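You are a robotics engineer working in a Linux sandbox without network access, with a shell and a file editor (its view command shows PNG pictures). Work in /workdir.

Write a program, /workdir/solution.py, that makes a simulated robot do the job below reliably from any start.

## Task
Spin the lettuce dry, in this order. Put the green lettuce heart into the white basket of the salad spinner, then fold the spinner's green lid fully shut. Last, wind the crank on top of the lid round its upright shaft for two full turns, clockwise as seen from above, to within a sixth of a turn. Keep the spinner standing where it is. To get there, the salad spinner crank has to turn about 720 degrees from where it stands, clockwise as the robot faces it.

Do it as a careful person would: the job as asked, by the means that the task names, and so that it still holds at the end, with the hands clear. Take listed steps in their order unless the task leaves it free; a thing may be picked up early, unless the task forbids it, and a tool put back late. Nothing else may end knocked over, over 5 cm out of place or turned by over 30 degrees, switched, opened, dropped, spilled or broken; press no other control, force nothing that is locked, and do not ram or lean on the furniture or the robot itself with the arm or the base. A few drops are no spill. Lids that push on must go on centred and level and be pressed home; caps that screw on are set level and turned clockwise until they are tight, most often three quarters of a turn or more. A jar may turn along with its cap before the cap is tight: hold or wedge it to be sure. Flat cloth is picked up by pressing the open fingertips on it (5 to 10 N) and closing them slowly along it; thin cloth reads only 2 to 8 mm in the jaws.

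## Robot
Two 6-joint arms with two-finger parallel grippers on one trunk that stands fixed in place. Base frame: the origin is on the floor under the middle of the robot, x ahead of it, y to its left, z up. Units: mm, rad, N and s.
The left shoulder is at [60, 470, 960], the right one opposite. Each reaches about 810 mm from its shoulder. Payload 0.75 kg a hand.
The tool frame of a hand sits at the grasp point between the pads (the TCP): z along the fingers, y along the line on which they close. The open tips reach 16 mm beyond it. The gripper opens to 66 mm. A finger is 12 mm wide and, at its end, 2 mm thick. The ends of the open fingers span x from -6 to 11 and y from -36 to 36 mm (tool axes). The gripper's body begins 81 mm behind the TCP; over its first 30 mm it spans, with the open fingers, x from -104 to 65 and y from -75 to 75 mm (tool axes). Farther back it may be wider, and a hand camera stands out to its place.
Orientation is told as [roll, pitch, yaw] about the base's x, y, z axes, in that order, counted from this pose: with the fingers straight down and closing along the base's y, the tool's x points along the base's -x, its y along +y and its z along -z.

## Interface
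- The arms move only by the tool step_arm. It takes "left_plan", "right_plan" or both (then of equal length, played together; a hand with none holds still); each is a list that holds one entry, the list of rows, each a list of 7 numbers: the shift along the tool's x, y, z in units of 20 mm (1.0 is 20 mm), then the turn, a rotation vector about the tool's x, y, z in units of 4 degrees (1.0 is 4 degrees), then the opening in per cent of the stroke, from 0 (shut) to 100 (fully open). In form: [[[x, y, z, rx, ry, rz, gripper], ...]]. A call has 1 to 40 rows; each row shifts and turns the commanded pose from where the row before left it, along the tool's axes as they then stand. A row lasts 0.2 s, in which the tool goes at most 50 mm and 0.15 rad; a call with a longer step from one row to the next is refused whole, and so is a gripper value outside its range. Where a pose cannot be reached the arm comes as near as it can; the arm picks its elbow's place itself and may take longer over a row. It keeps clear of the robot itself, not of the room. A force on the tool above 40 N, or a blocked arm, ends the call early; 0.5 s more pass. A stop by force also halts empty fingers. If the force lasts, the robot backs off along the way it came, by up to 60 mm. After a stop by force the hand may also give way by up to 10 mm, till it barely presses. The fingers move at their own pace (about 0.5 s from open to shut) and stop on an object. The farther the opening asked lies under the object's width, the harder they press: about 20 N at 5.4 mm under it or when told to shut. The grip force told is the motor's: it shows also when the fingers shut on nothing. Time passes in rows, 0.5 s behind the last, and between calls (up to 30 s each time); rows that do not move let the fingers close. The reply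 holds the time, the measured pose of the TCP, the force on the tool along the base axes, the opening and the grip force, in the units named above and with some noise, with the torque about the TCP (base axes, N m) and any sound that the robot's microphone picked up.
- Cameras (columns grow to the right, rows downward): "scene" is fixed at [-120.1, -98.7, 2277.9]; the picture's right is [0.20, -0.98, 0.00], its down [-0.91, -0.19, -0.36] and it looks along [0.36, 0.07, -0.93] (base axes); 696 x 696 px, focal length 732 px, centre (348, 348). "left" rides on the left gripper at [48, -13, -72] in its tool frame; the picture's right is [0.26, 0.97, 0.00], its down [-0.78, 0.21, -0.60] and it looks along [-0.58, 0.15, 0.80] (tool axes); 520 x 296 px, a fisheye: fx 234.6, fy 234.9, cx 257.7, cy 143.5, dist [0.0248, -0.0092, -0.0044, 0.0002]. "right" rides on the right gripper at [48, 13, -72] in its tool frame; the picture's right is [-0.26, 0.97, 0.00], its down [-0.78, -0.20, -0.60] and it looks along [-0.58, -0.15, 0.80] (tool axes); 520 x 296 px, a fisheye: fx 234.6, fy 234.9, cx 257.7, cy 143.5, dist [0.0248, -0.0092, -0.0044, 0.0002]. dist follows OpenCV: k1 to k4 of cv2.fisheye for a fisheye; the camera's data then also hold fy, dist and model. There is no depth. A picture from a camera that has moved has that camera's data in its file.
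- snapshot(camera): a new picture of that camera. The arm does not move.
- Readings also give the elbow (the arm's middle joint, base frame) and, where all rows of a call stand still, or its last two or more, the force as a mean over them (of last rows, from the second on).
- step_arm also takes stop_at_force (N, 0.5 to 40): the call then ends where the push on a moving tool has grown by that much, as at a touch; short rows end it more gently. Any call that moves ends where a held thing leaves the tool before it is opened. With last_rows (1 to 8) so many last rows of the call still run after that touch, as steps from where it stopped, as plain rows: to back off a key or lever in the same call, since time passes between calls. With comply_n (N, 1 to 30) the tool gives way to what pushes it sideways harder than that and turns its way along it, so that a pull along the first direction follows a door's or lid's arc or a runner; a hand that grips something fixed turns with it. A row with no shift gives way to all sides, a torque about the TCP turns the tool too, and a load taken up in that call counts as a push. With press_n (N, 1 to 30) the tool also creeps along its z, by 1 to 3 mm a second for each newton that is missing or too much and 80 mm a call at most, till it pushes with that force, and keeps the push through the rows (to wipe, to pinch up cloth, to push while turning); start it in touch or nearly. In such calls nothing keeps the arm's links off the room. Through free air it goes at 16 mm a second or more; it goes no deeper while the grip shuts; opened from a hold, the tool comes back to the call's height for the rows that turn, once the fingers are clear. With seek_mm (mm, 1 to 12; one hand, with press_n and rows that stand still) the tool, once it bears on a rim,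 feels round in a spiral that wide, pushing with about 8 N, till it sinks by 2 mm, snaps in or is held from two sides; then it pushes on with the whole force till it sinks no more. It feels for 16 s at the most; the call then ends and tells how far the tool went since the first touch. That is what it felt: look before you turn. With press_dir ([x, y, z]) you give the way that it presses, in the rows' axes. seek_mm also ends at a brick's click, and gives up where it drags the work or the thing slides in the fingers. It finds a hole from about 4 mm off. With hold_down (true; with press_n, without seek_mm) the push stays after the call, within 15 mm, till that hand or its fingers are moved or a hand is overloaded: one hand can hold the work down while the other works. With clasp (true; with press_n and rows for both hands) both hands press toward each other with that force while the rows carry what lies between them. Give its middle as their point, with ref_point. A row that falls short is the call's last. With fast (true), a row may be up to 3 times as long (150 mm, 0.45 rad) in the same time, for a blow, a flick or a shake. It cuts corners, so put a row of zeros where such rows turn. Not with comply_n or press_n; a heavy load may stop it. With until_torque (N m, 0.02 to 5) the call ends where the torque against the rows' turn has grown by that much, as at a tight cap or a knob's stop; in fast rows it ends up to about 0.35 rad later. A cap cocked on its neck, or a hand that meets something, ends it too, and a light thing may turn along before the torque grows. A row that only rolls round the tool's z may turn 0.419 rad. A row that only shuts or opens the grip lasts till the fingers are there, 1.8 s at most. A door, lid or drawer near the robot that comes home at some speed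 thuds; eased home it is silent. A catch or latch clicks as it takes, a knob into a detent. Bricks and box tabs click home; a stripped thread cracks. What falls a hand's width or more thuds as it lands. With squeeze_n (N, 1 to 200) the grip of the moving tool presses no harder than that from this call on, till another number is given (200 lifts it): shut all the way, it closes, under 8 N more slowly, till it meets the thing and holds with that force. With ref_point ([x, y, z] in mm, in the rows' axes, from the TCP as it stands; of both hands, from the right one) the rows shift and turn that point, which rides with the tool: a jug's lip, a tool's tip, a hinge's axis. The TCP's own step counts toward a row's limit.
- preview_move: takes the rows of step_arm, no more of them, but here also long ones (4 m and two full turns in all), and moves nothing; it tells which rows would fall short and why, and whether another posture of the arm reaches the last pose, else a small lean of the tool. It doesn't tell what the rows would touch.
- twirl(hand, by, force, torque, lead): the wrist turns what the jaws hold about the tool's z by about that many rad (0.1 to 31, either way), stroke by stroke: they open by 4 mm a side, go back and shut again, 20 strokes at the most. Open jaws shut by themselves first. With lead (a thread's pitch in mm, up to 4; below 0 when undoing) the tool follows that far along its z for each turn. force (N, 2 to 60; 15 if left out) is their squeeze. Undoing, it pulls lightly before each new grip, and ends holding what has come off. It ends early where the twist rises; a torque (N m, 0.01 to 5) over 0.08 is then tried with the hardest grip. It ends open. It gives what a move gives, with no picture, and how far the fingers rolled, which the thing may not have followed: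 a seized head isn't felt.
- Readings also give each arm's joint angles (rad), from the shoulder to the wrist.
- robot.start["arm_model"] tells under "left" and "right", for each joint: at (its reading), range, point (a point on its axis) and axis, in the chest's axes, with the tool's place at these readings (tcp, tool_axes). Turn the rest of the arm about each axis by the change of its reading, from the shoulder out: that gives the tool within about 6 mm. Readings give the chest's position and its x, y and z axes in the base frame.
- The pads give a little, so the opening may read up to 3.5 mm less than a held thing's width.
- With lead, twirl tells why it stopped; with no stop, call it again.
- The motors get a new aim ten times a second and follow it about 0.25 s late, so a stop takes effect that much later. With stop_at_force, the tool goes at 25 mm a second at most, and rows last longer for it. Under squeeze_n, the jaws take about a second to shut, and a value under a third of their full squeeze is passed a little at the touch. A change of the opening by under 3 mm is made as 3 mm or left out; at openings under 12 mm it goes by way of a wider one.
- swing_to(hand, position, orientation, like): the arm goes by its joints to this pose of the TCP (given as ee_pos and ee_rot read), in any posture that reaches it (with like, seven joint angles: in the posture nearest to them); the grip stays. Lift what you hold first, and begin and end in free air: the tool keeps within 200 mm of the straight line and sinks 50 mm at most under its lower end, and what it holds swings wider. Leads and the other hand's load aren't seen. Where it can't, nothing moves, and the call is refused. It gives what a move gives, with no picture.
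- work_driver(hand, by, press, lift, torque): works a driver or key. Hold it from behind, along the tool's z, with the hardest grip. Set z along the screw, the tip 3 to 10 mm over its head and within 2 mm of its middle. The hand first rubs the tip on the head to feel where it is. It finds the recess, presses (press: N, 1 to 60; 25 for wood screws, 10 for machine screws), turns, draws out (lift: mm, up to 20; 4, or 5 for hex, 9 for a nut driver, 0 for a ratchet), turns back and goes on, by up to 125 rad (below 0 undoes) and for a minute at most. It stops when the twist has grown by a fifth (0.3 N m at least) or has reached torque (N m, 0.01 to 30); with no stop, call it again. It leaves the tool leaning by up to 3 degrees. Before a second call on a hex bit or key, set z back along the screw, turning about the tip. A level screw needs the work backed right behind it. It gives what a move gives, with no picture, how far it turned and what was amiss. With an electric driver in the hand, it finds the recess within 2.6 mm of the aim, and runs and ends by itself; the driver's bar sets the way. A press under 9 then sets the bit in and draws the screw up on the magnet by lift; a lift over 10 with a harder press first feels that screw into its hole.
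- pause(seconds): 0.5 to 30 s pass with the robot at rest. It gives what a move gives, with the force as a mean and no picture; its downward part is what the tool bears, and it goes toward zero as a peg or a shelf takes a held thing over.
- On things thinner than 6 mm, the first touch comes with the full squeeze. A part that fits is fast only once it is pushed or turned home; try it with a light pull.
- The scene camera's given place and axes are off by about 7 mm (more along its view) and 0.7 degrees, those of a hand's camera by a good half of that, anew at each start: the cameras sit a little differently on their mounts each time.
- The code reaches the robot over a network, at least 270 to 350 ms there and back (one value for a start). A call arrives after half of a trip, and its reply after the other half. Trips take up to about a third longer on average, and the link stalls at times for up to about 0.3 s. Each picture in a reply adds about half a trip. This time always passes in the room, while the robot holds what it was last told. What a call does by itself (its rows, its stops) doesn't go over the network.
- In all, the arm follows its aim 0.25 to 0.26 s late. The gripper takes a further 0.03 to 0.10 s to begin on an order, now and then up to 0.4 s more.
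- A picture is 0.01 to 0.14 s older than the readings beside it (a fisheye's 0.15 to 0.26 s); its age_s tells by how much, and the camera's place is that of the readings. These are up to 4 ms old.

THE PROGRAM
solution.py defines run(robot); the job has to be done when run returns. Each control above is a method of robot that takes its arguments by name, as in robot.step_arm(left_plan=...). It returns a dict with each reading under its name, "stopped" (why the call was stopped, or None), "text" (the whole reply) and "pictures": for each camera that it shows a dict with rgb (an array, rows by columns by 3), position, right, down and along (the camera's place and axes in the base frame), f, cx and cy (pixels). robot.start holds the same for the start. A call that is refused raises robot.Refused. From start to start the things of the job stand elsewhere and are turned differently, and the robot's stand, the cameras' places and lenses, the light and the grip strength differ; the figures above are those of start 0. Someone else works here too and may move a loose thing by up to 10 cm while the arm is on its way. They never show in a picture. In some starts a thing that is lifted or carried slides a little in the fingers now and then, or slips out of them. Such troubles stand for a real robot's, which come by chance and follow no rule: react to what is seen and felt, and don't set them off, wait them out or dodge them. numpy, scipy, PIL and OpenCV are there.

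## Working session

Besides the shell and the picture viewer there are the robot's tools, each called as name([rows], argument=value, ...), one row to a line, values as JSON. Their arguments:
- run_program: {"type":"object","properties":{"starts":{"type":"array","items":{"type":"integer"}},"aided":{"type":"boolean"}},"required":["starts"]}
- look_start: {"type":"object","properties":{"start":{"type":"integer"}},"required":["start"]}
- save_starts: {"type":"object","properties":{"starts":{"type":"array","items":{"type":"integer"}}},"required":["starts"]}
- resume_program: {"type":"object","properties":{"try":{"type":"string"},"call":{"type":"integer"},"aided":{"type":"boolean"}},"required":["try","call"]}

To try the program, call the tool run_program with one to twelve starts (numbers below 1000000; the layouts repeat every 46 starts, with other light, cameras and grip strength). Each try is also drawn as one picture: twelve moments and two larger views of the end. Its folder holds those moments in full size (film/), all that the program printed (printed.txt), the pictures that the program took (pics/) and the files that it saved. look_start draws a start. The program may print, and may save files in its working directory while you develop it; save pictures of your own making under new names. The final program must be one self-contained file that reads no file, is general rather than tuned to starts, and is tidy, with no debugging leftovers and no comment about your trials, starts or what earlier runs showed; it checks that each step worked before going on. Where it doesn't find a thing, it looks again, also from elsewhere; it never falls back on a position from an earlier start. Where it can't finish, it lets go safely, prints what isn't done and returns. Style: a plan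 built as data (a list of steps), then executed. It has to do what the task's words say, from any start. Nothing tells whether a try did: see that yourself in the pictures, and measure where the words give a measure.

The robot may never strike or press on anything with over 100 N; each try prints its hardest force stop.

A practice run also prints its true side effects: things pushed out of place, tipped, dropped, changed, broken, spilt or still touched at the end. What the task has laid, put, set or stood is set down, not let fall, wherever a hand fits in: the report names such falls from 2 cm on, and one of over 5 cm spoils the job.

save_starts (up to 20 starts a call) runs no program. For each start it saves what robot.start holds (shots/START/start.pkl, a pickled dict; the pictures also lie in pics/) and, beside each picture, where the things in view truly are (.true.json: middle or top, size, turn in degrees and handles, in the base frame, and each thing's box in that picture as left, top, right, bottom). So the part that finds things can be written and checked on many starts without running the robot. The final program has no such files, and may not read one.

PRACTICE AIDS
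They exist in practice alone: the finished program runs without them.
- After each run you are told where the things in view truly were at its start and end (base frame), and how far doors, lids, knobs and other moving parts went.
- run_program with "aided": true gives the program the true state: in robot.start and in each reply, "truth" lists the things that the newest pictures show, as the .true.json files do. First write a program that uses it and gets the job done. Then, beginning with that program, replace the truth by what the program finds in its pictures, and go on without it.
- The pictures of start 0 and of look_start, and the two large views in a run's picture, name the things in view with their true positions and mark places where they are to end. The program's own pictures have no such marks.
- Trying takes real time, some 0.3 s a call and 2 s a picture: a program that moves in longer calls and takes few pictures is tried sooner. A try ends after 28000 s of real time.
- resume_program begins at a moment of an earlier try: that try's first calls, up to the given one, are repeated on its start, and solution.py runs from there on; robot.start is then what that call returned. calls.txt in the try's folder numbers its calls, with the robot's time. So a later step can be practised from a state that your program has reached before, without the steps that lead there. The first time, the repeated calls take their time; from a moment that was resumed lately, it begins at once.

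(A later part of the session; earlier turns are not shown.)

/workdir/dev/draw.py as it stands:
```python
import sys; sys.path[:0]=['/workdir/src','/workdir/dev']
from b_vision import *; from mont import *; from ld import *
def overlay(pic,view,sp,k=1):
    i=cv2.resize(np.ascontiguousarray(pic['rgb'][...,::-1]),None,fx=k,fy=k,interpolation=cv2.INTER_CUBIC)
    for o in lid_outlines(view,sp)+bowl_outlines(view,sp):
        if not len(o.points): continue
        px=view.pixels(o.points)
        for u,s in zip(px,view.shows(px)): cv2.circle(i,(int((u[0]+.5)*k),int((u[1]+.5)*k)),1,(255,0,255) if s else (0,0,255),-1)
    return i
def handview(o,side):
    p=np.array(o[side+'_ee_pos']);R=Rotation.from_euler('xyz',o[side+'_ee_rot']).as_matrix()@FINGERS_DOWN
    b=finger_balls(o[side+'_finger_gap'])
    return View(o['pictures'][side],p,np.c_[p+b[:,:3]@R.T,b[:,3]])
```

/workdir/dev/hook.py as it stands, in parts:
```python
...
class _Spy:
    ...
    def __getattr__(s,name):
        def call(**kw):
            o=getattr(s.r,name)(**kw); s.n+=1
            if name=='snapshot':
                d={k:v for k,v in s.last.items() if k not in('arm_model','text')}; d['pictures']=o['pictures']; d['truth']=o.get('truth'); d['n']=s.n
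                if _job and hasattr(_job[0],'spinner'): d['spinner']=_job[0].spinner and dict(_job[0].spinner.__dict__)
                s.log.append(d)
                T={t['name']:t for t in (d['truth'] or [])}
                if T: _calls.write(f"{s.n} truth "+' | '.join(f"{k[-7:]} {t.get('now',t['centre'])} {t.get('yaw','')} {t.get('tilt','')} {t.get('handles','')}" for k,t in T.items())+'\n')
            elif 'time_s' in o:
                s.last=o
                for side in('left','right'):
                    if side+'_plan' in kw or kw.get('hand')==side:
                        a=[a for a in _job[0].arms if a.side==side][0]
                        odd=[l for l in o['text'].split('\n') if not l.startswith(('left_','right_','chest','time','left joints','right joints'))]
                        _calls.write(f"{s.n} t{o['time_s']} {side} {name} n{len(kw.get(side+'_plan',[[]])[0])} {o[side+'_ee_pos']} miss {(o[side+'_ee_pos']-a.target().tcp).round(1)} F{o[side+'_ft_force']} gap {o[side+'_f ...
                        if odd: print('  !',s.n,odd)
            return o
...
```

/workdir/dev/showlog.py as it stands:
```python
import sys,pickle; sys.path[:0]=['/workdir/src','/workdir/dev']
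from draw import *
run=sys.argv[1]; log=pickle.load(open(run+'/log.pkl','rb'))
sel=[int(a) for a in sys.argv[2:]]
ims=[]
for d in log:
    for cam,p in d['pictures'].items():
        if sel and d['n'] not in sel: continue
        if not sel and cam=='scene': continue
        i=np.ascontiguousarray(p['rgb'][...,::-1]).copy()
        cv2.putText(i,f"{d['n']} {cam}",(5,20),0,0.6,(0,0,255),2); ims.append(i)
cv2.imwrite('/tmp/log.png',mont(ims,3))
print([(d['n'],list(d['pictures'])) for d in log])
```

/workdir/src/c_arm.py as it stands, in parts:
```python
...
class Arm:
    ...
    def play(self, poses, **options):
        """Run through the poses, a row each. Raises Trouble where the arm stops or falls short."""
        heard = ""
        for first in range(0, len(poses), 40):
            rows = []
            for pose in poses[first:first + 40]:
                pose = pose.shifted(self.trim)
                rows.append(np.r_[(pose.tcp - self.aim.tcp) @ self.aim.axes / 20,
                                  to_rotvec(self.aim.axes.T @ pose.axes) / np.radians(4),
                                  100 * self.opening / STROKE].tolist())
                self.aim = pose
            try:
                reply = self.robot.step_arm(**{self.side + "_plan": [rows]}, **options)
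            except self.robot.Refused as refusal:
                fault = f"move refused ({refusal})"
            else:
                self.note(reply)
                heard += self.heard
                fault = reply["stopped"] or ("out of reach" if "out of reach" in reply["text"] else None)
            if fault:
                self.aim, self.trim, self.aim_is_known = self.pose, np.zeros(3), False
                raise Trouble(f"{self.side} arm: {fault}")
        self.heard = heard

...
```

```bash
cd /workdir; sed -i "s/if not l.startswith(('left_',/if not l.startswith(('stops so far','left_',/" dev/hook.py; sed -n '30,200p' runs/008_start2/moves.txt | cut -c1-230 | sed 's/step_arm //'
```

```text
30 truth e heart [390.0, -95.0, 774.0]    | spinner [402.0, -94.0, 806.0] -26.0 0  | ner lid 95.0   [[460.0, 25.0, 1139.0]] | r crank 0.0   [[524.0, 43.0, 995.0]] |  basket 0.1   
31 t63.7 right n4 [449.4, -8.6, 1156.7] miss [-1.6 -1.3  1.6] F[4.2, 1.6, 8.9] gap 37.6 []
32 t65.4 right n4 [456.9, 11.1, 1132.1] miss [ 0.  -2.  -4.8] F[-18.6, -18.7, -11.2] gap 37.6 []
33 t66.7 right n2 [457.9, 13.7, 1137.5] miss [1.  0.6 0.6] F[-20.4, -19.8, -14.7] gap 37.6 []
34 t69.4 right n2 [458.0, 15.2, 1138.9] miss [1.1 2.1 2. ] F[-7.3, -6.0, -0.2] gap 9.7 []
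35 t76.6 right n32 [340.4, -238.9, 888.6] miss [2.2 0.3 4.6] F[-5.2, -1.6, 10.3] gap 9.9 []
36 t78.9 right n7 [340.6, -239.2, 872.4] miss [2.4 0.2 9.3] F[-8.2, -8.0, 16.5] gap 9.9 ['heard: click']
37 t80.1 right n2 [340.2, -237.6, 869.6] miss [2.  1.8 6.5] F[-3.2, -1.1, 6.6] gap 21.9 []
38 t81.8 right n4 [326.4, -288.3, 864.7] miss [4.8 3.  9.1] F[7.3, 1.5, 3.8] gap 21.9 []
39 t90.5 right n38 [354.9, -109.2, 1101.9] miss [  3.3   2.4 -20.6] F[-0.3, 0.0, -8.1] gap 65.7 []
40 truth e heart [393.0, -104.0, 774.0]    | spinner [405.0, -101.0, 806.0] -21.0 0  | ner lid -0.0   [[352.0, -239.0, 866.0]] | r crank 0.1   [[449.0, -126.0, 923.0]] |  basket 0.3   
41 t94.1 right n8 [443.2, -137.0, 1002.8] miss [-0.3  0.2  2.5] F[2.2, 2.5, 7.0] gap 65.7 []
42 truth e heart [393.0, -104.0, 774.0]    | spinner [405.0, -101.0, 806.0] -21.0 0  | ner lid -0.0   [[352.0, -239.0, 866.0]] | r crank 0.1   [[449.0, -126.0, 923.0]] |  basket 0.3    | coaster [746.0, -230.0, 758.0] -81.0 0 
43 t96.3 right n3 [457.6, -137.1, 967.6] miss [-0.   0.5  2.3] F[-1.5, -0.5, 4.2] gap 65.7 []
44 t98.1 right n5 [458.3, -137.3, 929.6] miss [0.7 0.3 4.3] F[3.9, 4.1, 6.5] gap 65.7 []
45 t99.4 right n2 [458.3, -137.7, 926.2] miss [ 0.7 -0.1  0.9] F[4.5, 3.2, 6.9] gap 65.7 []
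46 t101.9 right n2 [457.9, -138.2, 922.6] miss [ 0.3 -0.6 -2.7] F[6.1, 4.6, 5.6] gap 37.8 []
47 t104.0 right n6 [439.0, -163.0, 905.2] miss [ -0.2   1.  -20.1] F[18.5, 16.5, 0.7] gap 38.0 []
48 truth e heart [405.0, -99.0, 774.0]    | spinner [405.0, -101.0, 806.0] -21.0 0  | ner lid -0.0   [[352.0, -239.0, 866.0]] | r crank -25.8   [[436.0, -145.0, 923.0]] |  basket -77.3    | coaster [746.0, -230.0, 758.0] -81.0 0  
49 t106.5 right n6 [412.0, -176.4, 907.0] miss [  3.5  -2.8 -18.3] F[19.3, 12.6, -0.6] gap 38.2 []
50 truth e heart [411.0, -107.0, 774.0]    | spinner [405.0, -101.0, 806.0] -21.0 0  | ner lid -0.0   [[352.0, -239.0, 866.0]] | r crank -47.1   [[421.0, -155.0, 923.0]] |  basket -141.4    | coaster [746.0, -230.0, 758.0] -81.0 0
51 t109.1 right n6 [382.7, -169.1, 907.7] miss [  4.4  -6.4 -17.6] F[16.8, 11.8, -2.0] gap 38.4 []
52 truth e heart [407.0, -117.0, 774.0]    | spinner [405.0, -101.0, 806.0] -21.0 0  | ner lid -0.0   [[352.0, -239.0, 866.0]] | r crank -70.6   [[401.0, -158.0, 923.0]] |  basket -211.8    | coaster [746.0, -230.0, 758.0] -81.0 0
53 t111.7 right n6 [362.9, -144.7, 911.9] miss [  1.9  -9.1 -13.4] F[-9.2, -14.9, -5.2] gap 38.8 []
54 truth e heart [392.0, -114.0, 775.0]    | spinner [402.0, -99.0, 807.0] -23.0 1  | ner lid 0.8   [[346.0, -235.0, 872.0]] | r crank -94.7   [[377.0, -149.0, 927.0]] |  basket -284.2    | coaster [746.0, -230.0, 758.0] -81.0 0  
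55 t114.4 right n6 [365.7, -112.1, 920.9] miss [ 1.9 -8.6 -4.4] F[-15.7, -23.0, -1.0] gap 39.3 []
56 truth e heart [381.0, -103.0, 784.0]    | spinner [395.0, -88.0, 814.0] -31.0 6  | ner lid -0.0   [[322.0, -208.0, 890.0]] | r crank -95.3   [[366.0, -123.0, 937.0]] |  basket -285.9    | coaster [746.0, -230.0, 758.0] -81.0 0 
57 t116.7 right n5 [375.0, -83.4, 924.0] miss [-5.9 -0.7 -1.3] F[-21.4, -22.4, 2.4] gap 39.7 []
58 truth e heart [373.0, -84.0, 793.0]    | spinner [393.0, -73.0, 821.0] -43.0 12  | ner lid -0.0   [[305.0, -172.0, 911.0]] | r crank -100.8   [[368.0, -93.0, 948.0]] |  basket -302.4    | coaster [746.0, -230.0, 758.0] -81.0 0 
59 t119.1 right n5 [387.7, -59.8, 929.0] miss [-18.6  14.    3.7] F[-23.4, -12.7, 4.0] gap 40.1 []
60 truth e heart [378.0, -47.0, 799.0]    | spinner [401.0, -51.0, 826.0] -71.0 16  | ner lid -0.0   [[282.0, -109.0, 915.0]] | r crank -101.6   [[376.0, -71.0, 952.0]] |  basket -304.8    | coaster [746.0, -230.0, 758.0] -81.0 0 
61 t121.1 right n2 [401.4, -72.9, 920.8] miss [-4.9  0.9 -4.5] F[-10.4, -6.9, 2.4] gap 65.9 []
62 t123.0 right n5 [404.1, -72.8, 978.3] miss [ -2.2   1.  -17. ] F[-14.1, -15.0, -8.8] gap 65.9 []
63 t125.9 right n9 [417.3, -167.5, 1151.8] miss [  6.7   4.1 -15.1] F[18.0, 12.8, 13.6] gap 65.9 ['heard: click']
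64 truth e heart [380.0, -75.0, 774.0]    | spinner [391.0, -64.0, 806.0] -55.0 0  | ner lid -0.0   [[270.0, -149.0, 866.0]] | r crank -78.3   [[350.0, -105.0, 923.0]] |  basket -235.0   
65 t132.0 right n21 [354.0, -113.2, 994.4] miss [3.8 0.4 3. ] F[0.1, -0.4, 3.6] gap 65.9 []
66 truth e heart [380.0, -75.0, 774.0]    | spinner [391.0, -64.0, 806.0] -55.0 0  | ner lid -0.0   [[270.0, -149.0, 866.0]] | r crank -78.3   [[350.0, -105.0, 923.0]] |  basket -235.0   
67 t134.0 right n3 [359.9, -114.9, 959.4] miss [0.8 0.1 3. ] F[2.0, 3.0, 5.7] gap 65.9 []
68 t135.3 right n2 [360.2, -115.3, 956.5] miss [ 1.1 -0.3  0.1] F[1.5, 2.4, 6.9] gap 65.9 []
69 t137.2 right n5 [360.6, -115.8, 916.2] miss [ 1.5 -0.8 -0.2] F[2.0, 2.9, 6.3] gap 65.9 []
70 t139.6 right n2 [360.5, -116.8, 913.9] miss [ 1.4 -1.8 -2.5] F[3.3, 2.5, 6.4] gap 38.2 []
71 t141.6 right n6 [341.9, -95.7, 911.0] miss [ 1.7 -5.7 -5.4] F[-10.2, -16.1, -1.3] gap 38.4 []
72 truth e heart [378.0, -73.0, 774.0]    | spinner [391.0, -64.0, 806.0] -55.0 0  | ner lid -0.0   [[270.0, -149.0, 866.0]] | r crank -86.4   [[345.0, -99.0, 923.0]] |  basket -259.3   
73 t143.9 right n5 [338.8, -69.3, 909.8] miss [ 0.3 -5.5 -6.6] F[-12.7, -20.9, -3.4] gap 38.8 []
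74 truth e heart [380.0, -62.0, 774.0]    | spinner [391.0, -64.0, 806.0] -55.0 0  | ner lid -0.0   [[270.0, -149.0, 866.0]] | r crank -116.5   [[335.0, -76.0, 923.0]] |  basket -349.4   
75 t146.2 right n5 [347.2, -42.5, 909.5] miss [-3.2 -2.1 -6.9] F[-14.7, -21.6, -3.4] gap 38.6 []
76 truth e heart [391.0, -64.0, 774.0]    | spinner [391.0, -64.0, 806.0] -55.0 0  | ner lid -0.0   [[270.0, -149.0, 866.0]] | r crank -146.8   [[338.0, -50.0, 923.0]] |  basket -440.4   
77 t148.7 right n5 [366.3, -25.0, 909.0] miss [-6.1  1.2 -7.4] F[-18.6, -23.4, -5.9] gap 38.6 []
78 truth e heart [389.0, -74.0, 774.0]    | spinner [391.0, -64.0, 806.0] -55.0 0  | ner lid 0.1   [[270.0, -149.0, 867.0]] | r crank -176.0   [[353.0, -29.0, 924.0]] |  basket -528.0   
79 t151.1 right n5 [391.5, -21.0, 909.6] miss [-7.1  4.2 -6.8] F[-22.2, -23.8, -5.4] gap 38.8 []
80 truth e heart [378.0, -73.0, 774.0]    | spinner [391.0, -64.0, 806.0] -55.0 0  | ner lid -0.0   [[270.0, -149.0, 866.0]] | r crank -205.5   [[376.0, -19.0, 923.0]] |  basket -616.5    | coaster [746.0, -230.0, 758.0] -81.0 0 
81 t153.1 right n2 [398.6, -25.7, 910.7] miss [-0.  -0.5 -5.7] F[-15.4, -19.1, -3.8] gap 65.7 []
82 t155.0 right n5 [398.9, -25.5, 979.5] miss [ 0.3 -0.3 -6.9] F[-14.9, -19.4, -6.7] gap 65.7 []
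83 t158.0 right n10 [378.0, -92.3, 1106.3] miss [  5.8   4.4 -15.7] F[13.2, 16.2, 8.2] gap 65.7 []
84 truth e heart [378.0, -73.0, 774.0]    | spinner [391.0, -64.0, 806.0] -55.0 0  | ner lid -0.0   [[270.0, -149.0, 866.0]] | r crank -205.6   [[376.0, -19.0, 923.0]] |  basket -616.9   
85 t166.0 right n30 [385.9, -36.9, 989.5] miss [ 2.8 -2.6 -4.8] F[-19.8, -26.5, -10.3] gap 65.7 []
86 truth e heart [378.0, -73.0, 774.0]    | spinner [391.0, -64.0, 806.0] -55.0 0  | ner lid -0.0   [[270.0, -149.0, 866.0]] | r crank -205.6   [[376.0, -19.0, 923.0]] |  basket -616.9   
87 t168.1 right n3 [387.4, -33.6, 960.8] miss [ 2.5 -1.   1.5] F[3.9, 5.0, 7.0] gap 65.7 []
88 t169.3 right n2 [385.7, -33.9, 955.8] miss [ 0.8 -1.3 -3.5] F[3.8, 5.1, 6.3] gap 65.7 []
89 t171.2 right n5 [385.5, -32.6, 919.3] miss [ 0.6  0.  -0. ] F[4.0, 4.6, 7.1] gap 65.7 []
90 t173.6 right n2 [385.4, -32.4, 917.6] miss [ 0.5  0.2 -1.7] F[2.0, 4.7, 5.2] gap 39.1 []
91 t175.8 right n6 [410.8, -37.5, 913.5] miss [-5.6  2.7 -5.8] F[-20.0, -20.6, -5.2] gap 39.5 []
92 truth e heart [380.0, -62.0, 774.0]    | spinner [391.0, -64.0, 806.0] -55.0 0  | ner lid -0.0   [[270.0, -149.0, 866.0]] | r crank -235.7   [[402.0, -21.0, 923.0]] |  basket -707.2    | coaster [746.0, -230.0, 758.0] -81.0 0 
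93 t178.3 right n6 [432.9, -62.3, 902.2] miss [ -3.7   3.3 -17.1] F[17.3, 22.4, 4.4] gap 39.5 []
94 truth e heart [392.0, -69.0, 774.0]    | spinner [391.0, -64.0, 806.0] -55.0 0  | ner lid -0.0   [[270.0, -149.0, 866.0]] | r crank -281.1   [[430.0, -48.0, 923.0]] |  basket -843.4    | coaster [746.0, -230.0, 758.0] -81.0 0 
95 t180.9 right n6 [433.4, -96.2, 897.3] miss [ -3.6   1.8 -22. ] F[19.8, 22.7, 1.8] gap 39.3 []
96 truth e heart [380.0, -74.0, 774.0]    | spinner [391.0, -64.0, 806.0] -55.0 0  | ner lid -0.0   [[270.0, -149.0, 866.0]] | r crank -319.9   [[433.0, -81.0, 923.0]] |  basket -959.8    | coaster [746.0, -230.0, 758.0] -81.0 0 
97 t183.5 right n6 [415.2, -122.5, 898.6] miss [ -2.3   1.3 -20.7] F[18.3, 19.6, -0.9] gap 39.3 []
98 truth e heart [380.0, -62.0, 774.0]    | spinner [391.0, -64.0, 806.0] -55.0 0  | ner lid -0.0   [[270.0, -149.0, 866.0]] | r crank -355.4   [[416.0, -107.0, 923.0]] |  basket -1066.3    | coaster [746.0, -230.0, 758.0] -81.0 0
99 t185.8 right n5 [393.5, -133.9, 899.9] miss [  1.8  -1.5 -19.4] F[18.5, 16.7, -1.2] gap 39.3 []
100 truth e heart [388.0, -61.0, 774.0]    | spinner [391.0, -64.0, 806.0] -55.0 0  | ner lid -0.0   [[270.0, -149.0, 866.0]] | r crank -377.2   [[400.0, -116.0, 923.0]] |  basket -1131.5    | coaster [746.0, -230.0, 758.0] -81.0 
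101 t188.2 right n5 [368.7, -130.3, 901.3] miss [  3.4  -4.1 -18. ] F[17.3, 14.7, -0.6] gap 39.5 []
102 truth e heart [392.0, -68.0, 774.0]    | spinner [391.0, -64.0, 806.0] -55.0 0  | ner lid -0.0   [[270.0, -149.0, 866.0]] | r crank -398.7   [[381.0, -118.0, 923.0]] |  basket -1196.1    | coaster [746.0, -230.0, 758.0] -81.0 
103 t190.2 right n2 [365.7, -128.6, 901.3] miss [  0.4  -2.4 -18. ] F[12.7, 13.2, -1.6] gap 65.9 []
104 t192.0 right n5 [364.7, -128.6, 966.6] miss [ -0.6  -2.4 -22.7] F[-1.2, -1.4, -9.7] gap 65.9 []
105 t194.9 right n9 [384.7, -133.0, 1127.2] miss [  4.5   2.9 -13.2] F[13.5, 15.1, 10.0] gap 65.9 []
106 truth e heart [392.0, -68.0, 774.0]    | spinner [391.0, -64.0, 806.0] -55.0 0  | ner lid -0.0   [[270.0, -149.0, 866.0]] | r crank -398.9   [[381.0, -118.0, 923.0]] |  basket -1196.6   
107 t202.7 right n29 [381.8, -125.6, 993.0] miss [ 2.4 -0.3  0.8] F[-3.8, -4.8, 2.0] gap 65.9 []
108 truth e heart [392.0, -68.0, 774.0]    | spinner [391.0, -64.0, 806.0] -55.0 0  | ner lid -0.0   [[270.0, -149.0, 866.0]] | r crank -398.9   [[381.0, -118.0, 923.0]] |  basket -1196.6    | coaster [746.0, -230.0, 765.0] -78.0 
109 t204.7 right n3 [390.2, -126.0, 958.8] miss [0.8 0.1 1.6] F[2.4, 3.1, 6.0] gap 65.9 []
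110 t206.6 right n5 [392.2, -124.4, 918.8] miss [2.8 1.7 1.6] F[2.2, 3.5, 7.3] gap 65.9 []
111 t207.8 right n2 [389.1, -127.6, 912.0] miss [-0.3 -1.5 -5.2] F[5.8, 6.2, 5.0] gap 65.9 []
112 t210.2 right n2 [388.5, -127.6, 909.6] miss [-0.9 -1.5 -7.6] F[2.2, 4.5, 0.8] gap 38.2 []
113 t212.3 right n6 [359.6, -126.0, 899.3] miss [  1.8  -4.8 -17.9] F[16.4, 16.2, -1.1] gap 38.6 []
114 truth e heart [390.0, -73.0, 774.0]    | spinner [391.0, -64.0, 806.0] -55.0 0  | ner lid -0.0   [[270.0, -149.0, 866.0]] | r crank -411.3   [[370.0, -116.0, 923.0]] |  basket -1234.0    | coaster [746.0, -230.0, 758.0] -81.0 
115 t214.9 right n6 [335.8, -106.3, 902.3] miss [  0.2  -8.2 -14.9] F[-4.9, -9.2, -7.3] gap 38.6 []
116 truth e heart [381.0, -75.0, 774.0]    | spinner [391.0, -64.0, 806.0] -55.0 0  | ner lid -0.0   [[270.0, -149.0, 866.0]] | r crank -436.7   [[351.0, -106.0, 923.0]] |  basket -1310.2   
117 t217.3 right n5 [330.0, -79.4, 911.6] miss [-1.2 -7.7 -5.6] F[-12.1, -20.2, -4.0] gap 38.8 []
118 truth e heart [377.0, -68.0, 774.0]    | spinner [391.0, -64.0, 806.0] -55.0 0  | ner lid 1.0   [[270.0, -149.0, 871.0]] | r crank -459.3   [[340.0, -89.0, 926.0]] |  basket -1378.0   
119 t219.7 right n5 [333.7, -49.2, 910.5] miss [-7.3 -2.5 -6.7] F[-18.4, -22.1, -1.7] gap 39.3 []
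120 truth e heart [378.0, -54.0, 774.0]    | spinner [390.0, -57.0, 806.0] -60.0 0  | ner lid 0.4   [[262.0, -131.0, 869.0]] | r crank -475.5   [[334.0, -65.0, 925.0]] |  basket -1426.6   
121 t222.2 right n5 [347.9, -28.4, 912.5] miss [-14.4   2.   -4.7] F[-22.1, -22.2, -3.4] gap 39.5 []
122 truth e heart [379.0, -40.0, 777.0]    | spinner [390.0, -44.0, 808.0] -69.0 2  | ner lid -0.0   [[254.0, -96.0, 873.0]] | r crank -476.5   [[337.0, -41.0, 927.0]] |  basket -1429.5   
123 t224.7 right n5 [373.0, -20.5, 914.9] miss [-15.9   7.   -2.3] F[-24.2, -21.0, -1.7] gap 39.7 []
124 truth e heart [385.0, -25.0, 784.0]    | spinner [398.0, -32.0, 815.0] -79.0 7  | ner lid -0.0   [[260.0, -63.0, 890.0]] | r crank -477.1   [[355.0, -24.0, 938.0]] |  basket -1431.2   
125 t226.7 right n2 [376.0, -21.5, 914.5] miss [-12.9   6.   -2.7] F[-7.8, 1.5, 4.7] gap 65.9 []
126 t228.8 right n5 [384.9, -27.8, 981.1] miss [-4.  -0.3 -6.1] F[-16.6, -21.1, -6.9] gap 65.9 []
127 t231.4 right n8 [385.5, -78.7, 1112.8] miss [  4.7   4.2 -19.1] F[19.4, 19.9, 13.5] gap 65.7 ['heard: click']
128 truth e heart [380.0, -28.0, 774.0]    | spinner [390.0, -34.0, 806.0] -76.0 0  | ner lid -0.0   [[246.0, -69.0, 866.0]] | r crank -475.9   [[333.0, -25.0, 923.0]] |  basket -1427.7   
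129 t240.9 right n37 [344.3, -44.2, 993.0] miss [ 1.8 -0.1  0.7] F[4.1, 4.0, 7.1] gap 65.7 []
130 truth e heart [380.0, -28.0, 774.0]    | spinner [390.0, -34.0, 806.0] -76.0 0  | ner lid -0.0   [[246.0, -69.0, 866.0]] | r crank -475.9   [[333.0, -25.0, 923.0]] |  basket -1427.7   
131 t243.0 right n3 [348.6, -35.6, 959.0] miss [3.6 0.9 1.7] F[2.9, 4.0, 6.6] gap 65.7 []
132 t244.2 right n2 [345.9, -37.3, 950.3] miss [ 0.9 -0.8 -7. ] F[7.1, 10.1, 6.4] gap 65.7 []
133 t246.2 right n5 [345.6, -37.7, 916.9] miss [ 0.6 -1.2 -0.4] F[3.5, 3.9, 6.0] gap 65.7 []
134 t248.9 right n2 [345.4, -38.2, 913.1] miss [ 0.4 -1.7 -4.2] F[-7.8, -11.9, -0.2] gap 39.0 []
135 t251.0 right n6 [359.5, -14.3, 911.6] miss [-11.1   2.5  -5.7] F[-20.7, -23.1, -4.4] gap 39.7 []
136 truth e heart [388.0, -31.0, 774.0]    | spinner [390.0, -34.0, 806.0] -76.0 0  | ner lid -0.0   [[246.0, -69.0, 866.0]] | r crank -498.0   [[341.0, -8.0, 923.0]] |  basket -1494.1   
137 t253.6 right n6 [398.0, -16.8, 912.4] miss [-4.8  0.  -4.9] F[-5.2, -3.7, 2.1] gap 39.3 []
138 truth e heart [378.0, -42.0, 774.0]    | spinner [390.0, -33.0, 806.0] -77.0 0  | ner lid -0.0   [[246.0, -67.0, 866.0]] | r crank -552.0   [[382.0, 15.0, 923.0]] |  basket -1656.0    | coaster [746.0, -230.0, 758.0] -81.0 0 
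139 t256.2 right n6 [421.9, -34.2, 911.1] miss [-6.5  2.3 -6.2] F[-11.7, -9.8, -0.5] gap 39.3 []
140 truth e heart [387.0, -29.0, 774.0]    | spinner [390.0, -33.0, 806.0] -77.0 0  | ner lid -0.0   [[246.0, -67.0, 866.0]] | r crank -612.1   [[426.0, -9.0, 923.0]] |  basket -1836.4    | coaster [746.0, -230.0, 758.0] -81.0 0 
141 t258.6 right n5 [432.5, -59.2, 905.2] miss [ -4.1   3.1 -12.1] F[12.7, 16.8, 2.8] gap 39.3 []
142 truth e heart [384.0, -43.0, 774.0]    | spinner [390.0, -33.0, 806.0] -77.0 0  | ner lid -0.0   [[246.0, -67.0, 866.0]] | r crank -656.3   [[431.0, -47.0, 923.0]] |  basket -1968.8    | coaster [746.0, -230.0, 758.0] -81.0 0 
143 t260.9 right n5 [424.7, -84.6, 896.4] miss [ -5.6   3.9 -20.9] F[19.5, 25.2, 0.9] gap 39.5 []
144 truth e heart [375.0, -37.0, 774.0]    | spinner [391.0, -33.0, 806.0] -77.0 0  | ner lid -0.0   [[246.0, -67.0, 866.0]] | r crank -685.7   [[420.0, -69.0, 923.0]] |  basket -2057.0    | coaster [746.0, -230.0, 758.0] -81.0 0 
145 t262.9 right n2 [428.5, -90.1, 896.8] miss [ -1.8  -1.6 -20.5] F[17.0, 16.7, 0.7] gap 65.9 []
146 t264.8 right n5 [429.6, -89.3, 959.1] miss [ -0.7  -0.8 -28.2] F[-1.5, -1.5, -8.6] gap 65.9 []
147 t268.1 right n11 [393.4, -83.2, 1105.4] miss [  5.1   4.7 -18.8] F[5.3, 5.5, -2.6] gap 65.9 []
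148 truth e heart [375.0, -37.0, 774.0]    | spinner [391.0, -33.0, 806.0] -77.0 0  | ner lid -0.0   [[246.0, -67.0, 866.0]] | r crank -685.9   [[419.0, -69.0, 923.0]] |  basket -2057.8   
149 t273.2 right n15 [307.4, -471.5, 1154.0] miss [ 7.1 -0.7 -4.4] F[7.3, 1.4, 1.2] gap 65.9 []
```

```bash
cd /workdir && grep -v "^  ! .*\['stops so far[^,]*,[^,]*$" runs/008_start0/printed.txt | cut -c1-400; sed -n '1,92p' runs/008_start0/moves.txt | cut -c1-250 | sed 's/step_arm //; s/.stops so far[^]]*//'
```

```text
STEP find the spinner
STEP find the lettuce
STEP share out the work between the hands
  room 18 right right
  survey right [ 10.4 -11.7   0.6] (0.7358490566037735, 0.9345794392523364, 178)
STEP pick up the lettuce
  lettuce [ 405. -219.  768.] -168.0 [75. 42.] True 21
  lettuce [ 406. -220.  768.] -167.0 [75. 42.] True 1
  lettuce [ 405. -218.  768.] -166.0 [73. 43.] True 2
STEP pass the lettuce to the hand that fits into the basket
STEP set the lettuce down in the basket
  close right [-2.7  2.1 -5.4] (0.25, 0.9714285714285714, 39)
  ! 26 ['stops so far: 1, the hardest at 40 N', 'stopped in row 3 (right hand): the force on the tool passed its limit at 40 N (the readings are from after the stop); the commanded pose is now the measured one']
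set the lettuce down in the basket: right arm: stopped in row 3 (right hand): the force on the tool passed its limit at 40 N (the readings are from after the stop); the commanded pose is now the measured one
STEP find the spinner
  ! 28 ['stops so far: 2, the hardest at 40 N', 'stopped in row 5 (right hand): the force on the tool passed its limit at 40 N (the readings are from after the stop); the commanded pose is now the measured one']
find the spinner: right arm: stopped in row 5 (right hand): the force on the tool passed its limit at 40 N (the readings are from after the stop); the commanded pose is now the measured one
STEP find the spinner
STEP find the lettuce
STEP share out the work between the hands
STEP pick up the lettuce
STEP pass the lettuce to the hand that fits into the basket
STEP set the lettuce down in the basket
STEP fold the lid shut
  lid left handle 19
  survey left [ -2.6 -13.6   4.6] (0.9245283018867925, 0.9196428571428571, 201)
  close left [6.  3.7 0.8] (0.9418604651162791, 0.8461538461538461, 158)
  ! 44 ['heard: click', 'stops so far: 2, the hardest at 40 N']
  shut click 12 [-3.6 -1.3 -4. ] 9.7
STEP wind the crank two turns clockwise
  survey left [ 0.2 14.9  3.5] (0.925531914893617, 0.0, 87)
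  knob (0.0, 51.5) 1.5
  wound 0.0
  knob (8.0, 65.0) 0.65
  stroke -250.0 1 38
  survey left [1.7 5.1 1.4] (0.9375, 0.0, 90)
  knob (153.0, 47.0) 1.54
  wound -207.0
  knob (136.0, 44.0) 1.31
  stroke -235.0 -1 38
  ! 89 ['left hand out of reach, approached as far as the arm can: row 5 (row 5: joint 6 at its end (1 is at the shoulder); short by 7.0 mm and 0.122 rad)', 'stops so far: 2, the hardest at 40 N']
wind the crank two turns clockwise: left arm: out of reach
STEP find the spinner
STEP find the lettuce
STEP share out the work between the hands
STEP pick up the lettuce
STEP pass the lettuce to the hand that fits into the basket
STEP set the lettuce down in the basket
STEP fold the lid shut
STEP wind the crank two turns clockwise
  survey left [ 9.1 -1.9  6.2] (0.9375, 0.0, 90)
  knob (-69.0, 48.5) 1.55
  wound -429.0
  knob (-58.0, 51.5) 1.24
  stroke -184.0 1 38
  survey left [-9.5  4.6  3.1] (0.9368421052631579, 0.0, 89)
  knob (140.0, 48.5) 1.44
  wound -580.0
  knob (127.0, 50.0) 1.31
  stroke -140.0 -1 38
  survey left [-2.4 -2.9 -0.1] (0.925531914893617, 0.0, 87)
  knob (-13.0, 45.5) 0.9
  wound -733.0
STEP take the hands clear
Done: the lettuce is in the basket, the lid is shut and the crank has made two turns.
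1 truth e heart [404.0, -215.0, 766.0]    | spinner [375.0, 67.0, 806.0] -135.0 0  | ner lid 95.0   [[468.0, -26.0, 1139.0]] | r crank 0.0   [[465.0, -93.0, 995.0]]
2 truth e heart [404.0, -215.0, 766.0]    | spinner [375.0, 67.0, 806.0] -135.0 0  | ner lid 95.0   [[468.0, -26.0, 1139.0]] | r crank 0.0   [[465.0, -93.0, 995.0]]
3 t5.1 right n11 [332.4, -169.1, 1122.8] miss [-2.2 -4.5 -2.3] F[-13.0, -9.0, -8.9] gap 65.9 []
4 truth e heart [404.0, -215.0, 766.0]    | spinner [375.0, 67.0, 806.0] -135.0 0  | ner lid 95.0   [[468.0, -26.0, 1139.0]] | r crank 0.0   [[465.0, -93.0, 995.0]] |  basket 0.1    | lemon [571.0, -307.0, 779.0]   
5 t9.9 right n13 [380.5, -206.2, 872.5] miss [-0.8 -3.4 -0.5] F[-13.1, -11.4, -0.7] gap 65.9 []
6 truth e heart [404.0, -215.0, 766.0]    | spinner [375.0, 67.0, 806.0] -135.0 0  | ner lid 95.0   [[468.0, -26.0, 1139.0]] | r crank 0.0   [[465.0, -93.0, 995.0]] | lemon [571.0, -307.0, 779.0]    |  basket 0.1    | coaster [746.0, -30.0, 758.0] -8
7 t13.2 right n8 [387.4, -225.1, 869.8] miss [ 2.1 -2.  -3.2] F[9.6, 6.6, 2.1] gap 65.9 []
8 truth e heart [404.0, -215.0, 766.0]    | spinner [375.0, 67.0, 806.0] -135.0 0  | ner lid 95.0   [[468.0, -26.0, 1139.0]] | r crank 0.0   [[465.0, -93.0, 995.0]] | lemon [571.0, -307.0, 779.0]    |  basket 0.1    | coaster [746.0, -30.0, 758.0] -8
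9 t15.6 right n4 [402.1, -221.8, 818.4] miss [-3.7 -2.2  0.4] F[-13.6, -9.0, 2.9] gap 65.9 []
10 t16.8 right n2 [406.7, -220.2, 817.3] miss [ 0.9 -0.6 -0.7] F[-13.9, -8.5, 2.6] gap 65.9 []
11 truth e heart [404.0, -215.0, 766.0]    | spinner [375.0, 67.0, 806.0] -135.0 0  | ner lid 95.0   [[468.0, -26.0, 1139.0]] | r crank 0.0   [[465.0, -93.0, 995.0]] | lemon [571.0, -307.0, 779.0]    |  basket 0.1    | coaster [746.0, -30.0, 758.0] -
12 t19.2 right n5 [411.3, -216.6, 777.1] miss [6.1 1.3 4.1] F[2.3, 1.2, 6.0] gap 65.9 []
13 t20.5 right n2 [406.1, -217.6, 771.8] miss [ 0.9  0.3 -1.2] F[5.2, 3.1, 4.5] gap 65.9 []
14 t24.5 right n2 [404.2, -218.9, 770.5] miss [-1.  -1.  -2.5] F[0.0, 0.4, 4.2] gap 27.8 []
15 t26.8 right n7 [399.2, -222.9, 851.4] miss [ -6.   -5.  -21.6] F[-2.0, -1.3, -10.9] gap 27.5 []
16 t32.8 right n24 [363.4, 84.8, 919.7] miss [-0.8 -2.9 -6.8] F[-18.2, -29.0, -3.4] gap 27.5 []
17 t33.8 right n1 [363.5, 85.3, 919.7] miss [-0.7 -2.4 -6.8] F[-18.2, -27.5, -3.3] gap 27.5 []
18 t35.1 right n2 [364.9, 87.5, 925.0] miss [ 0.7 -0.2 -1.5] F[-20.0, -30.9, -5.9] gap 27.5 []
19 truth e heart [368.0, 91.0, 923.0]    | spinner [375.0, 67.0, 806.0] -135.0 0  | ner lid 95.0   [[468.0, -26.0, 1139.0]] | r crank 0.0   [[465.0, -93.0, 995.0]] |  basket 0.1    | coaster [746.0, -30.0, 758.0] -81.0 0 
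20 t38.3 right n7 [364.0, 97.8, 830.7] miss [3.3 0.6 5.5] F[5.0, 6.8, 5.9] gap 27.5 []
21 t39.5 right n2 [361.0, 95.8, 820.2] miss [ 0.3 -1.4 -5. ] F[7.2, 12.1, 4.2] gap 27.5 []
22 t41.6 right n6 [360.0, 97.6, 782.2] miss [-0.3 -2.8 -1.9] F[-4.4, -8.8, 5.1] gap 27.5 []
23 t43.4 right n2 [359.7, 100.4, 780.6] miss [-0.6  0.  -3.5] F[1.1, 0.8, 2.9] gap 26.2 []
24 t44.8 right n2 [356.1, 102.1, 782.5] miss [-4.2  1.7 -1.6] F[-19.1, -29.0, 4.0] gap 60.2 []
25 t47.7 right n10 [356.3, 90.6, 885.3] miss [ -5.2   0.8 -35.8] F[-2.9, -2.9, -9.6] gap 60.2 []
26 t49.1 right n26 [358.2, 89.1, 890.6] miss [ -21.1    5.6 -106.5] F[-15.6, -23.8, -4.0] gap 65.9 [
27 t50.2 right swing_to n0 [357.9, 88.5, 886.2] miss [-0.3 -0.6 -4.4] F[0.5, 2.2, 4.6] gap 65.9 []
28 t52.0 right n24 [318.9, 106.9, 910.8] miss [  18.8  576.9 -247.4] F[-4.8, -9.4, -3.3] gap 65.9 [
29 t53.1 right swing_to n0 [317.1, 107.0, 905.5] miss [-1.8  0.1 -5.3] F[-5.1, -8.7, 1.7] gap 65.9 []
30 t58.5 right n22 [304.8, -470.1, 1152.4] miss [ 4.7 -0.1 -5.8] F[12.7, 0.8, 10.7] gap 65.9 []
31 truth e heart [363.0, 107.0, 774.0]    | spinner [375.0, 67.0, 806.0] -135.0 0  | ner lid 95.0   [[468.0, -26.0, 1139.0]] | r crank -2.0   [[465.0, -93.0, 996.0]]
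32 truth e heart [363.0, 107.0, 774.0]    | spinner [375.0, 67.0, 806.0] -135.0 0  | ner lid 95.0   [[468.0, -26.0, 1139.0]] | r crank -2.0   [[465.0, -93.0, 996.0]]
33 t64.8 left n16 [178.5, -3.1, 1076.3] miss [-1.2  3.8 -5.4] F[-1.2, 17.4, -6.9] gap 65.9 []
34 truth e heart [363.0, 107.0, 774.0]    | spinner [375.0, 67.0, 806.0] -135.0 0  | ner lid 95.0   [[468.0, -26.0, 1139.0]] | r crank -2.0   [[465.0, -93.0, 996.0]] |  basket -6.0   
35 t69.7 left n14 [457.6, 38.3, 1177.1] miss [-1.5 -0.5 -5.7] F[-11.0, 7.3, -5.0] gap 35.9 []
36 truth e heart [363.0, 107.0, 774.0]    | spinner [375.0, 67.0, 806.0] -135.0 0  | ner lid 95.0   [[468.0, -26.0, 1139.0]] | r crank -2.0   [[465.0, -93.0, 996.0]] |  basket -6.0   
37 t72.2 left n3 [466.5, 5.3, 1152.8] miss [ 0.5  2.5 -6.1] F[-19.0, 16.0, -9.9] gap 35.9 []
38 t73.4 left n2 [467.1, 1.9, 1158.8] miss [ 1.1 -0.9 -0.1] F[-21.3, 16.1, -12.7] gap 35.9 []
39 t75.0 left n4 [466.2, -22.1, 1141.9] miss [-0.2 -1.1 -2.3] F[-19.5, 17.2, -10.4] gap 35.9 []
40 t77.5 left n2 [467.7, -24.9, 1139.2] miss [ 1.3 -3.9 -5. ] F[18.4, -12.4, 12.3] gap 10.8 []
41 t85.3 left n32 [265.5, 174.1, 895.9] miss [-3.4 -1.5  4.1] F[-5.5, -2.5, 7.7] gap 9.7 []
42 t87.5 left n7 [265.2, 174.4, 875.8] miss [-3.6 -1.4  4.8] F[-6.0, 1.3, 9.6] gap 9.7 []
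43 t88.8 left n2 [265.1, 174.5, 871.4] miss [-3.7 -1.3  4.4] F[-5.7, -1.3, 8.9] gap 9.7 []
44 t90.1 left n2 [265.2, 174.5, 867.0] miss [-3.6 -1.3  4. ] F[-5.5, 0.7, 9.1] gap 9.7 ['heard: click', ]
45 t91.5 left n2 [267.0, 175.0, 867.6] miss [-1.8 -0.8  4.6] F[-4.6, 0.7, 8.9] gap 21.9 []
46 t93.2 left n4 [266.2, 227.4, 869.5] miss [ 3.  -3.   4.7] F[5.5, -2.9, 2.0] gap 21.9 []
47 t101.6 left n36 [354.2, 98.6, 1088.0] miss [  2.3  -1.4 -18.7] F[0.5, -0.5, -5.8] gap 65.9 []
48 truth e heart [357.0, 103.0, 774.0]    | spinner [365.0, 63.0, 806.0] -139.0 0  | ner lid -0.0   [[269.0, 175.0, 866.0]] | r crank -1.9   [[321.0, 38.0, 923.0]] |  basket -5.7   
49 t111.0 left n37 [331.8, 58.5, 998.7] miss [ 1.1  3.6 -3.2] F[-11.4, 17.9, -6.3] gap 65.9 []
50 truth e heart [357.0, 103.0, 774.0]    | spinner [365.0, 63.0, 806.0] -139.0 0  | ner lid -0.0   [[269.0, 175.0, 866.0]] | r crank -1.9   [[321.0, 38.0, 923.0]] |  basket -5.7   
51 t113.1 left n3 [328.4, 40.3, 967.7] miss [1.4 2.2 0.8] F[1.4, -1.1, 4.8] gap 65.9 []
52 t115.0 left n5 [327.7, 39.9, 927.5] miss [0.7 1.8 0.6] F[1.7, -2.6, 5.3] gap 65.9 []
53 t117.0 left n2 [326.9, 38.6, 924.1] miss [-0.1  0.5 -2.8] F[2.7, -5.9, 5.6] gap 38.1 []
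54 t119.2 left n6 [309.6, 66.0, 908.7] miss [  0.4   1.1 -18.2] F[11.0, -19.2, -1.0] gap 38.6 []
55 truth e heart [390.0, 85.0, 774.0]    | spinner [365.0, 63.0, 806.0] -139.0 0  | ner lid -0.0   [[269.0, 175.0, 866.0]] | r crank -24.5   [[312.0, 55.0, 923.0]] |  basket -73.6   
56 t121.8 left n6 [309.4, 95.3, 911.1] miss [ -2.   -1.7 -15.8] F[9.2, -16.6, -2.5] gap 38.3 []
57 truth e heart [371.0, 36.0, 774.0]    | spinner [365.0, 63.0, 806.0] -139.0 0  | ner lid -0.0   [[269.0, 175.0, 866.0]] | r crank -57.3   [[312.0, 83.0, 923.0]] |  basket -171.9   
58 t124.4 left n6 [328.6, 118.8, 911.9] miss [ -4.   -2.3 -15. ] F[8.1, -15.2, -1.8] gap 38.3 []
59 truth e heart [327.0, 57.0, 774.0]    | spinner [365.0, 63.0, 806.0] -139.0 0  | ner lid -0.0   [[269.0, 175.0, 866.0]] | r crank -87.1   [[325.0, 105.0, 923.0]] |  basket -261.4   
60 t127.0 left n6 [358.7, 128.7, 923.0] miss [-5.5  1.4 -3.9] F[-13.2, 13.7, -3.7] gap 38.6 []
61 truth e heart [348.0, 101.0, 774.0]    | spinner [365.0, 63.0, 806.0] -139.0 0  | ner lid -0.0   [[269.0, 175.0, 866.0]] | r crank -117.3   [[348.0, 117.0, 923.0]] |  basket -351.8    | coaster [746.0, -30.0, 758.0] -81.0 0 
62 t129.6 left n6 [391.4, 117.6, 923.0] miss [-1.6  4.6 -3.9] F[-13.9, 16.7, -3.8] gap 38.9 []
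63 truth e heart [394.0, 74.0, 774.0]    | spinner [365.0, 63.0, 806.0] -139.0 0  | ner lid -0.0   [[269.0, 175.0, 866.0]] | r crank -150.7   [[377.0, 116.0, 923.0]] |  basket -452.2    | coaster [746.0, -30.0, 758.0] -81.0 0 
64 t131.9 left n5 [409.3, 97.2, 923.0] miss [ 3.2  7.7 -3.9] F[-12.8, 18.4, -3.7] gap 38.9 []
65 truth e heart [369.0, 36.0, 774.0]    | spinner [365.0, 63.0, 806.0] -139.0 0  | ner lid -0.0   [[269.0, 175.0, 866.0]] | r crank -178.2   [[397.0, 102.0, 923.0]] |  basket -534.7    | coaster [746.0, -30.0, 758.0] -81.0 0 
66 t134.3 left n5 [413.5, 73.9, 922.9] miss [ 8.3 11.4 -4. ] F[-5.7, 16.0, -0.6] gap 39.2 []
67 truth e heart [331.0, 49.0, 774.0]    | spinner [365.0, 63.0, 806.0] -139.0 0  | ner lid -0.0   [[269.0, 175.0, 866.0]] | r crank -202.1   [[407.0, 85.0, 923.0]] |  basket -606.4    | coaster [746.0, -30.0, 758.0] -81.0 0  | lemon [571.0, -307.0, 
68 t136.3 left n2 [404.6, 65.1, 923.5] miss [-0.6  2.6 -3.4] F[-15.1, 18.4, -4.3] gap 65.9 []
69 t138.2 left n5 [405.2, 64.0, 993.1] miss [ 0.   1.5 -3.8] F[-16.3, 20.6, -8.7] gap 65.9 []
70 t140.7 left n7 [345.1, 75.9, 1104.1] miss [  2.1  -3.6 -15.1] F[11.0, -17.0, 8.5] gap 65.9 []
71 truth e heart [331.0, 49.0, 774.0]    | spinner [365.0, 63.0, 806.0] -139.0 0  | ner lid -0.0   [[269.0, 175.0, 866.0]] | r crank -202.2   [[407.0, 84.0, 923.0]] |  basket -606.7   
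72 t149.5 left n34 [402.3, 95.8, 1001.4] miss [-2.1 -0.  -2. ] F[-8.5, 8.2, -1.4] gap 65.9 []
73 truth e heart [331.0, 49.0, 774.0]    | spinner [365.0, 63.0, 806.0] -139.0 0  | ner lid -0.0   [[269.0, 175.0, 866.0]] | r crank -202.2   [[407.0, 84.0, 923.0]] |  basket -606.7    | coaster [746.0, -30.0, 758.0] -81.0 0 
74 t151.7 left n4 [401.0, 81.3, 969.8] miss [0.6 0.4 1.4] F[2.5, -2.4, 6.4] gap 65.9 []
75 t153.6 left n5 [399.2, 82.6, 929.9] miss [-1.2  1.7  1.5] F[2.6, -2.9, 6.4] gap 65.9 []
76 t155.8 left n2 [398.2, 82.2, 927.1] miss [-2.2  1.3 -1.3] F[-0.4, 1.7, 2.9] gap 38.1 []
77 t157.9 left n6 [392.9, 57.8, 924.8] miss [ 3.3  6.7 -3.6] F[-12.1, 19.7, -4.9] gap 38.6 []
78 truth e heart [339.0, 96.0, 774.0]    | spinner [365.0, 63.0, 806.0] -139.0 0  | ner lid -0.0   [[269.0, 175.0, 866.0]] | r crank -231.3   [[409.0, 59.0, 923.0]] |  basket -693.8    | coaster [746.0, -30.0, 758.0] -81.0 0  | lemon [571.0, -307.0, 
79 t160.5 left n6 [367.1, 37.8, 921.1] miss [ 4.1  4.1 -7.3] F[9.2, -7.5, 4.1] gap 38.3 []
80 truth e heart [391.0, 55.0, 774.0]    | spinner [365.0, 63.0, 806.0] -139.0 0  | ner lid -0.0   [[269.0, 175.0, 866.0]] | r crank -281.6   [[384.0, 25.0, 923.0]] |  basket -844.7    | coaster [746.0, -30.0, 758.0] -81.0 0  | lemon [571.0, -307.0, 
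81 t163.1 left n6 [337.0, 41.8, 910.4] miss [  5.7   5.9 -18. ] F[17.7, -19.3, 1.1] gap 38.9 []
82 truth e heart [326.0, 64.0, 774.0]    | spinner [365.0, 63.0, 806.0] -139.0 0  | ner lid -0.0   [[269.0, 175.0, 866.0]] | r crank -330.9   [[342.0, 22.0, 923.0]] |  basket -992.6    | coaster [746.0, -30.0, 758.0] -81.0 0  | lemon [571.0, -307.0, 
83 t165.5 left n5 [312.3, 55.3, 910.7] miss [  2.    3.1 -17.7] F[12.1, -18.6, -0.8] gap 38.3 []
84 truth e heart [376.0, 99.0, 774.0]    | spinner [365.0, 63.0, 806.0] -139.0 0  | ner lid -0.0   [[269.0, 175.0, 866.0]] | r crank -373.4   [[315.0, 46.0, 923.0]] |  basket -1120.1   
85 t167.9 left n5 [299.9, 78.6, 913.2] miss [ -0.7   1.5 -15.2] F[11.1, -18.9, -0.6] gap 38.6 []
86 truth e heart [391.0, 55.0, 774.0]    | spinner [365.0, 63.0, 806.0] -139.0 0  | ner lid -0.0   [[269.0, 175.0, 866.0]] | r crank -401.7   [[310.0, 70.0, 923.0]] |  basket -1205.0   
87 t170.3 left n5 [301.5, 102.9, 914.0] miss [ -3.6  -0.4 -14.4] F[8.3, -17.8, -2.1] gap 38.3 []
88 truth e heart [363.0, 34.0, 774.0]    | spinner [365.0, 63.0, 806.0] -139.0 0  | ner lid -0.0   [[269.0, 175.0, 866.0]] | r crank -421.7   [[313.0, 87.0, 923.0]] |  basket -1265.2   
89 t172.7 left n5 [312.2, 119.0, 915.7] miss [-10.2  -4.5 -12.7] F[9.7, -16.0, 0.6] gap 38.3 ['left hand out of reach, approached as far as the arm can: row 5 (row 5: joint 6 at its end (1 is at the shoulder); short by 7.0 mm and 0.122 rad)'
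90 t174.1 left n2 [314.5, 120.5, 915.7] miss [2.3 1.5 0. ] F[3.8, -6.3, -3.9] gap 65.9 []
91 t176.0 left n5 [314.1, 122.5, 980.9] miss [ 1.9  3.5 -4.8] F[-0.1, 0.5, -7.9] gap 65.9 []
92 t177.1 left swing_to n0 [313.6, 122.4, 980.2] miss [ 1.4  3.4 -5.5] F[1.2, -2.5, 5.0] gap 65.9 []
```

```bash
cd /workdir && python3 dev/showlog.py runs/008_start2 40 42 48 50 52 54 56 58 66 72 76 80 92 96 100 >/dev/null
```

```text
(no output)
```

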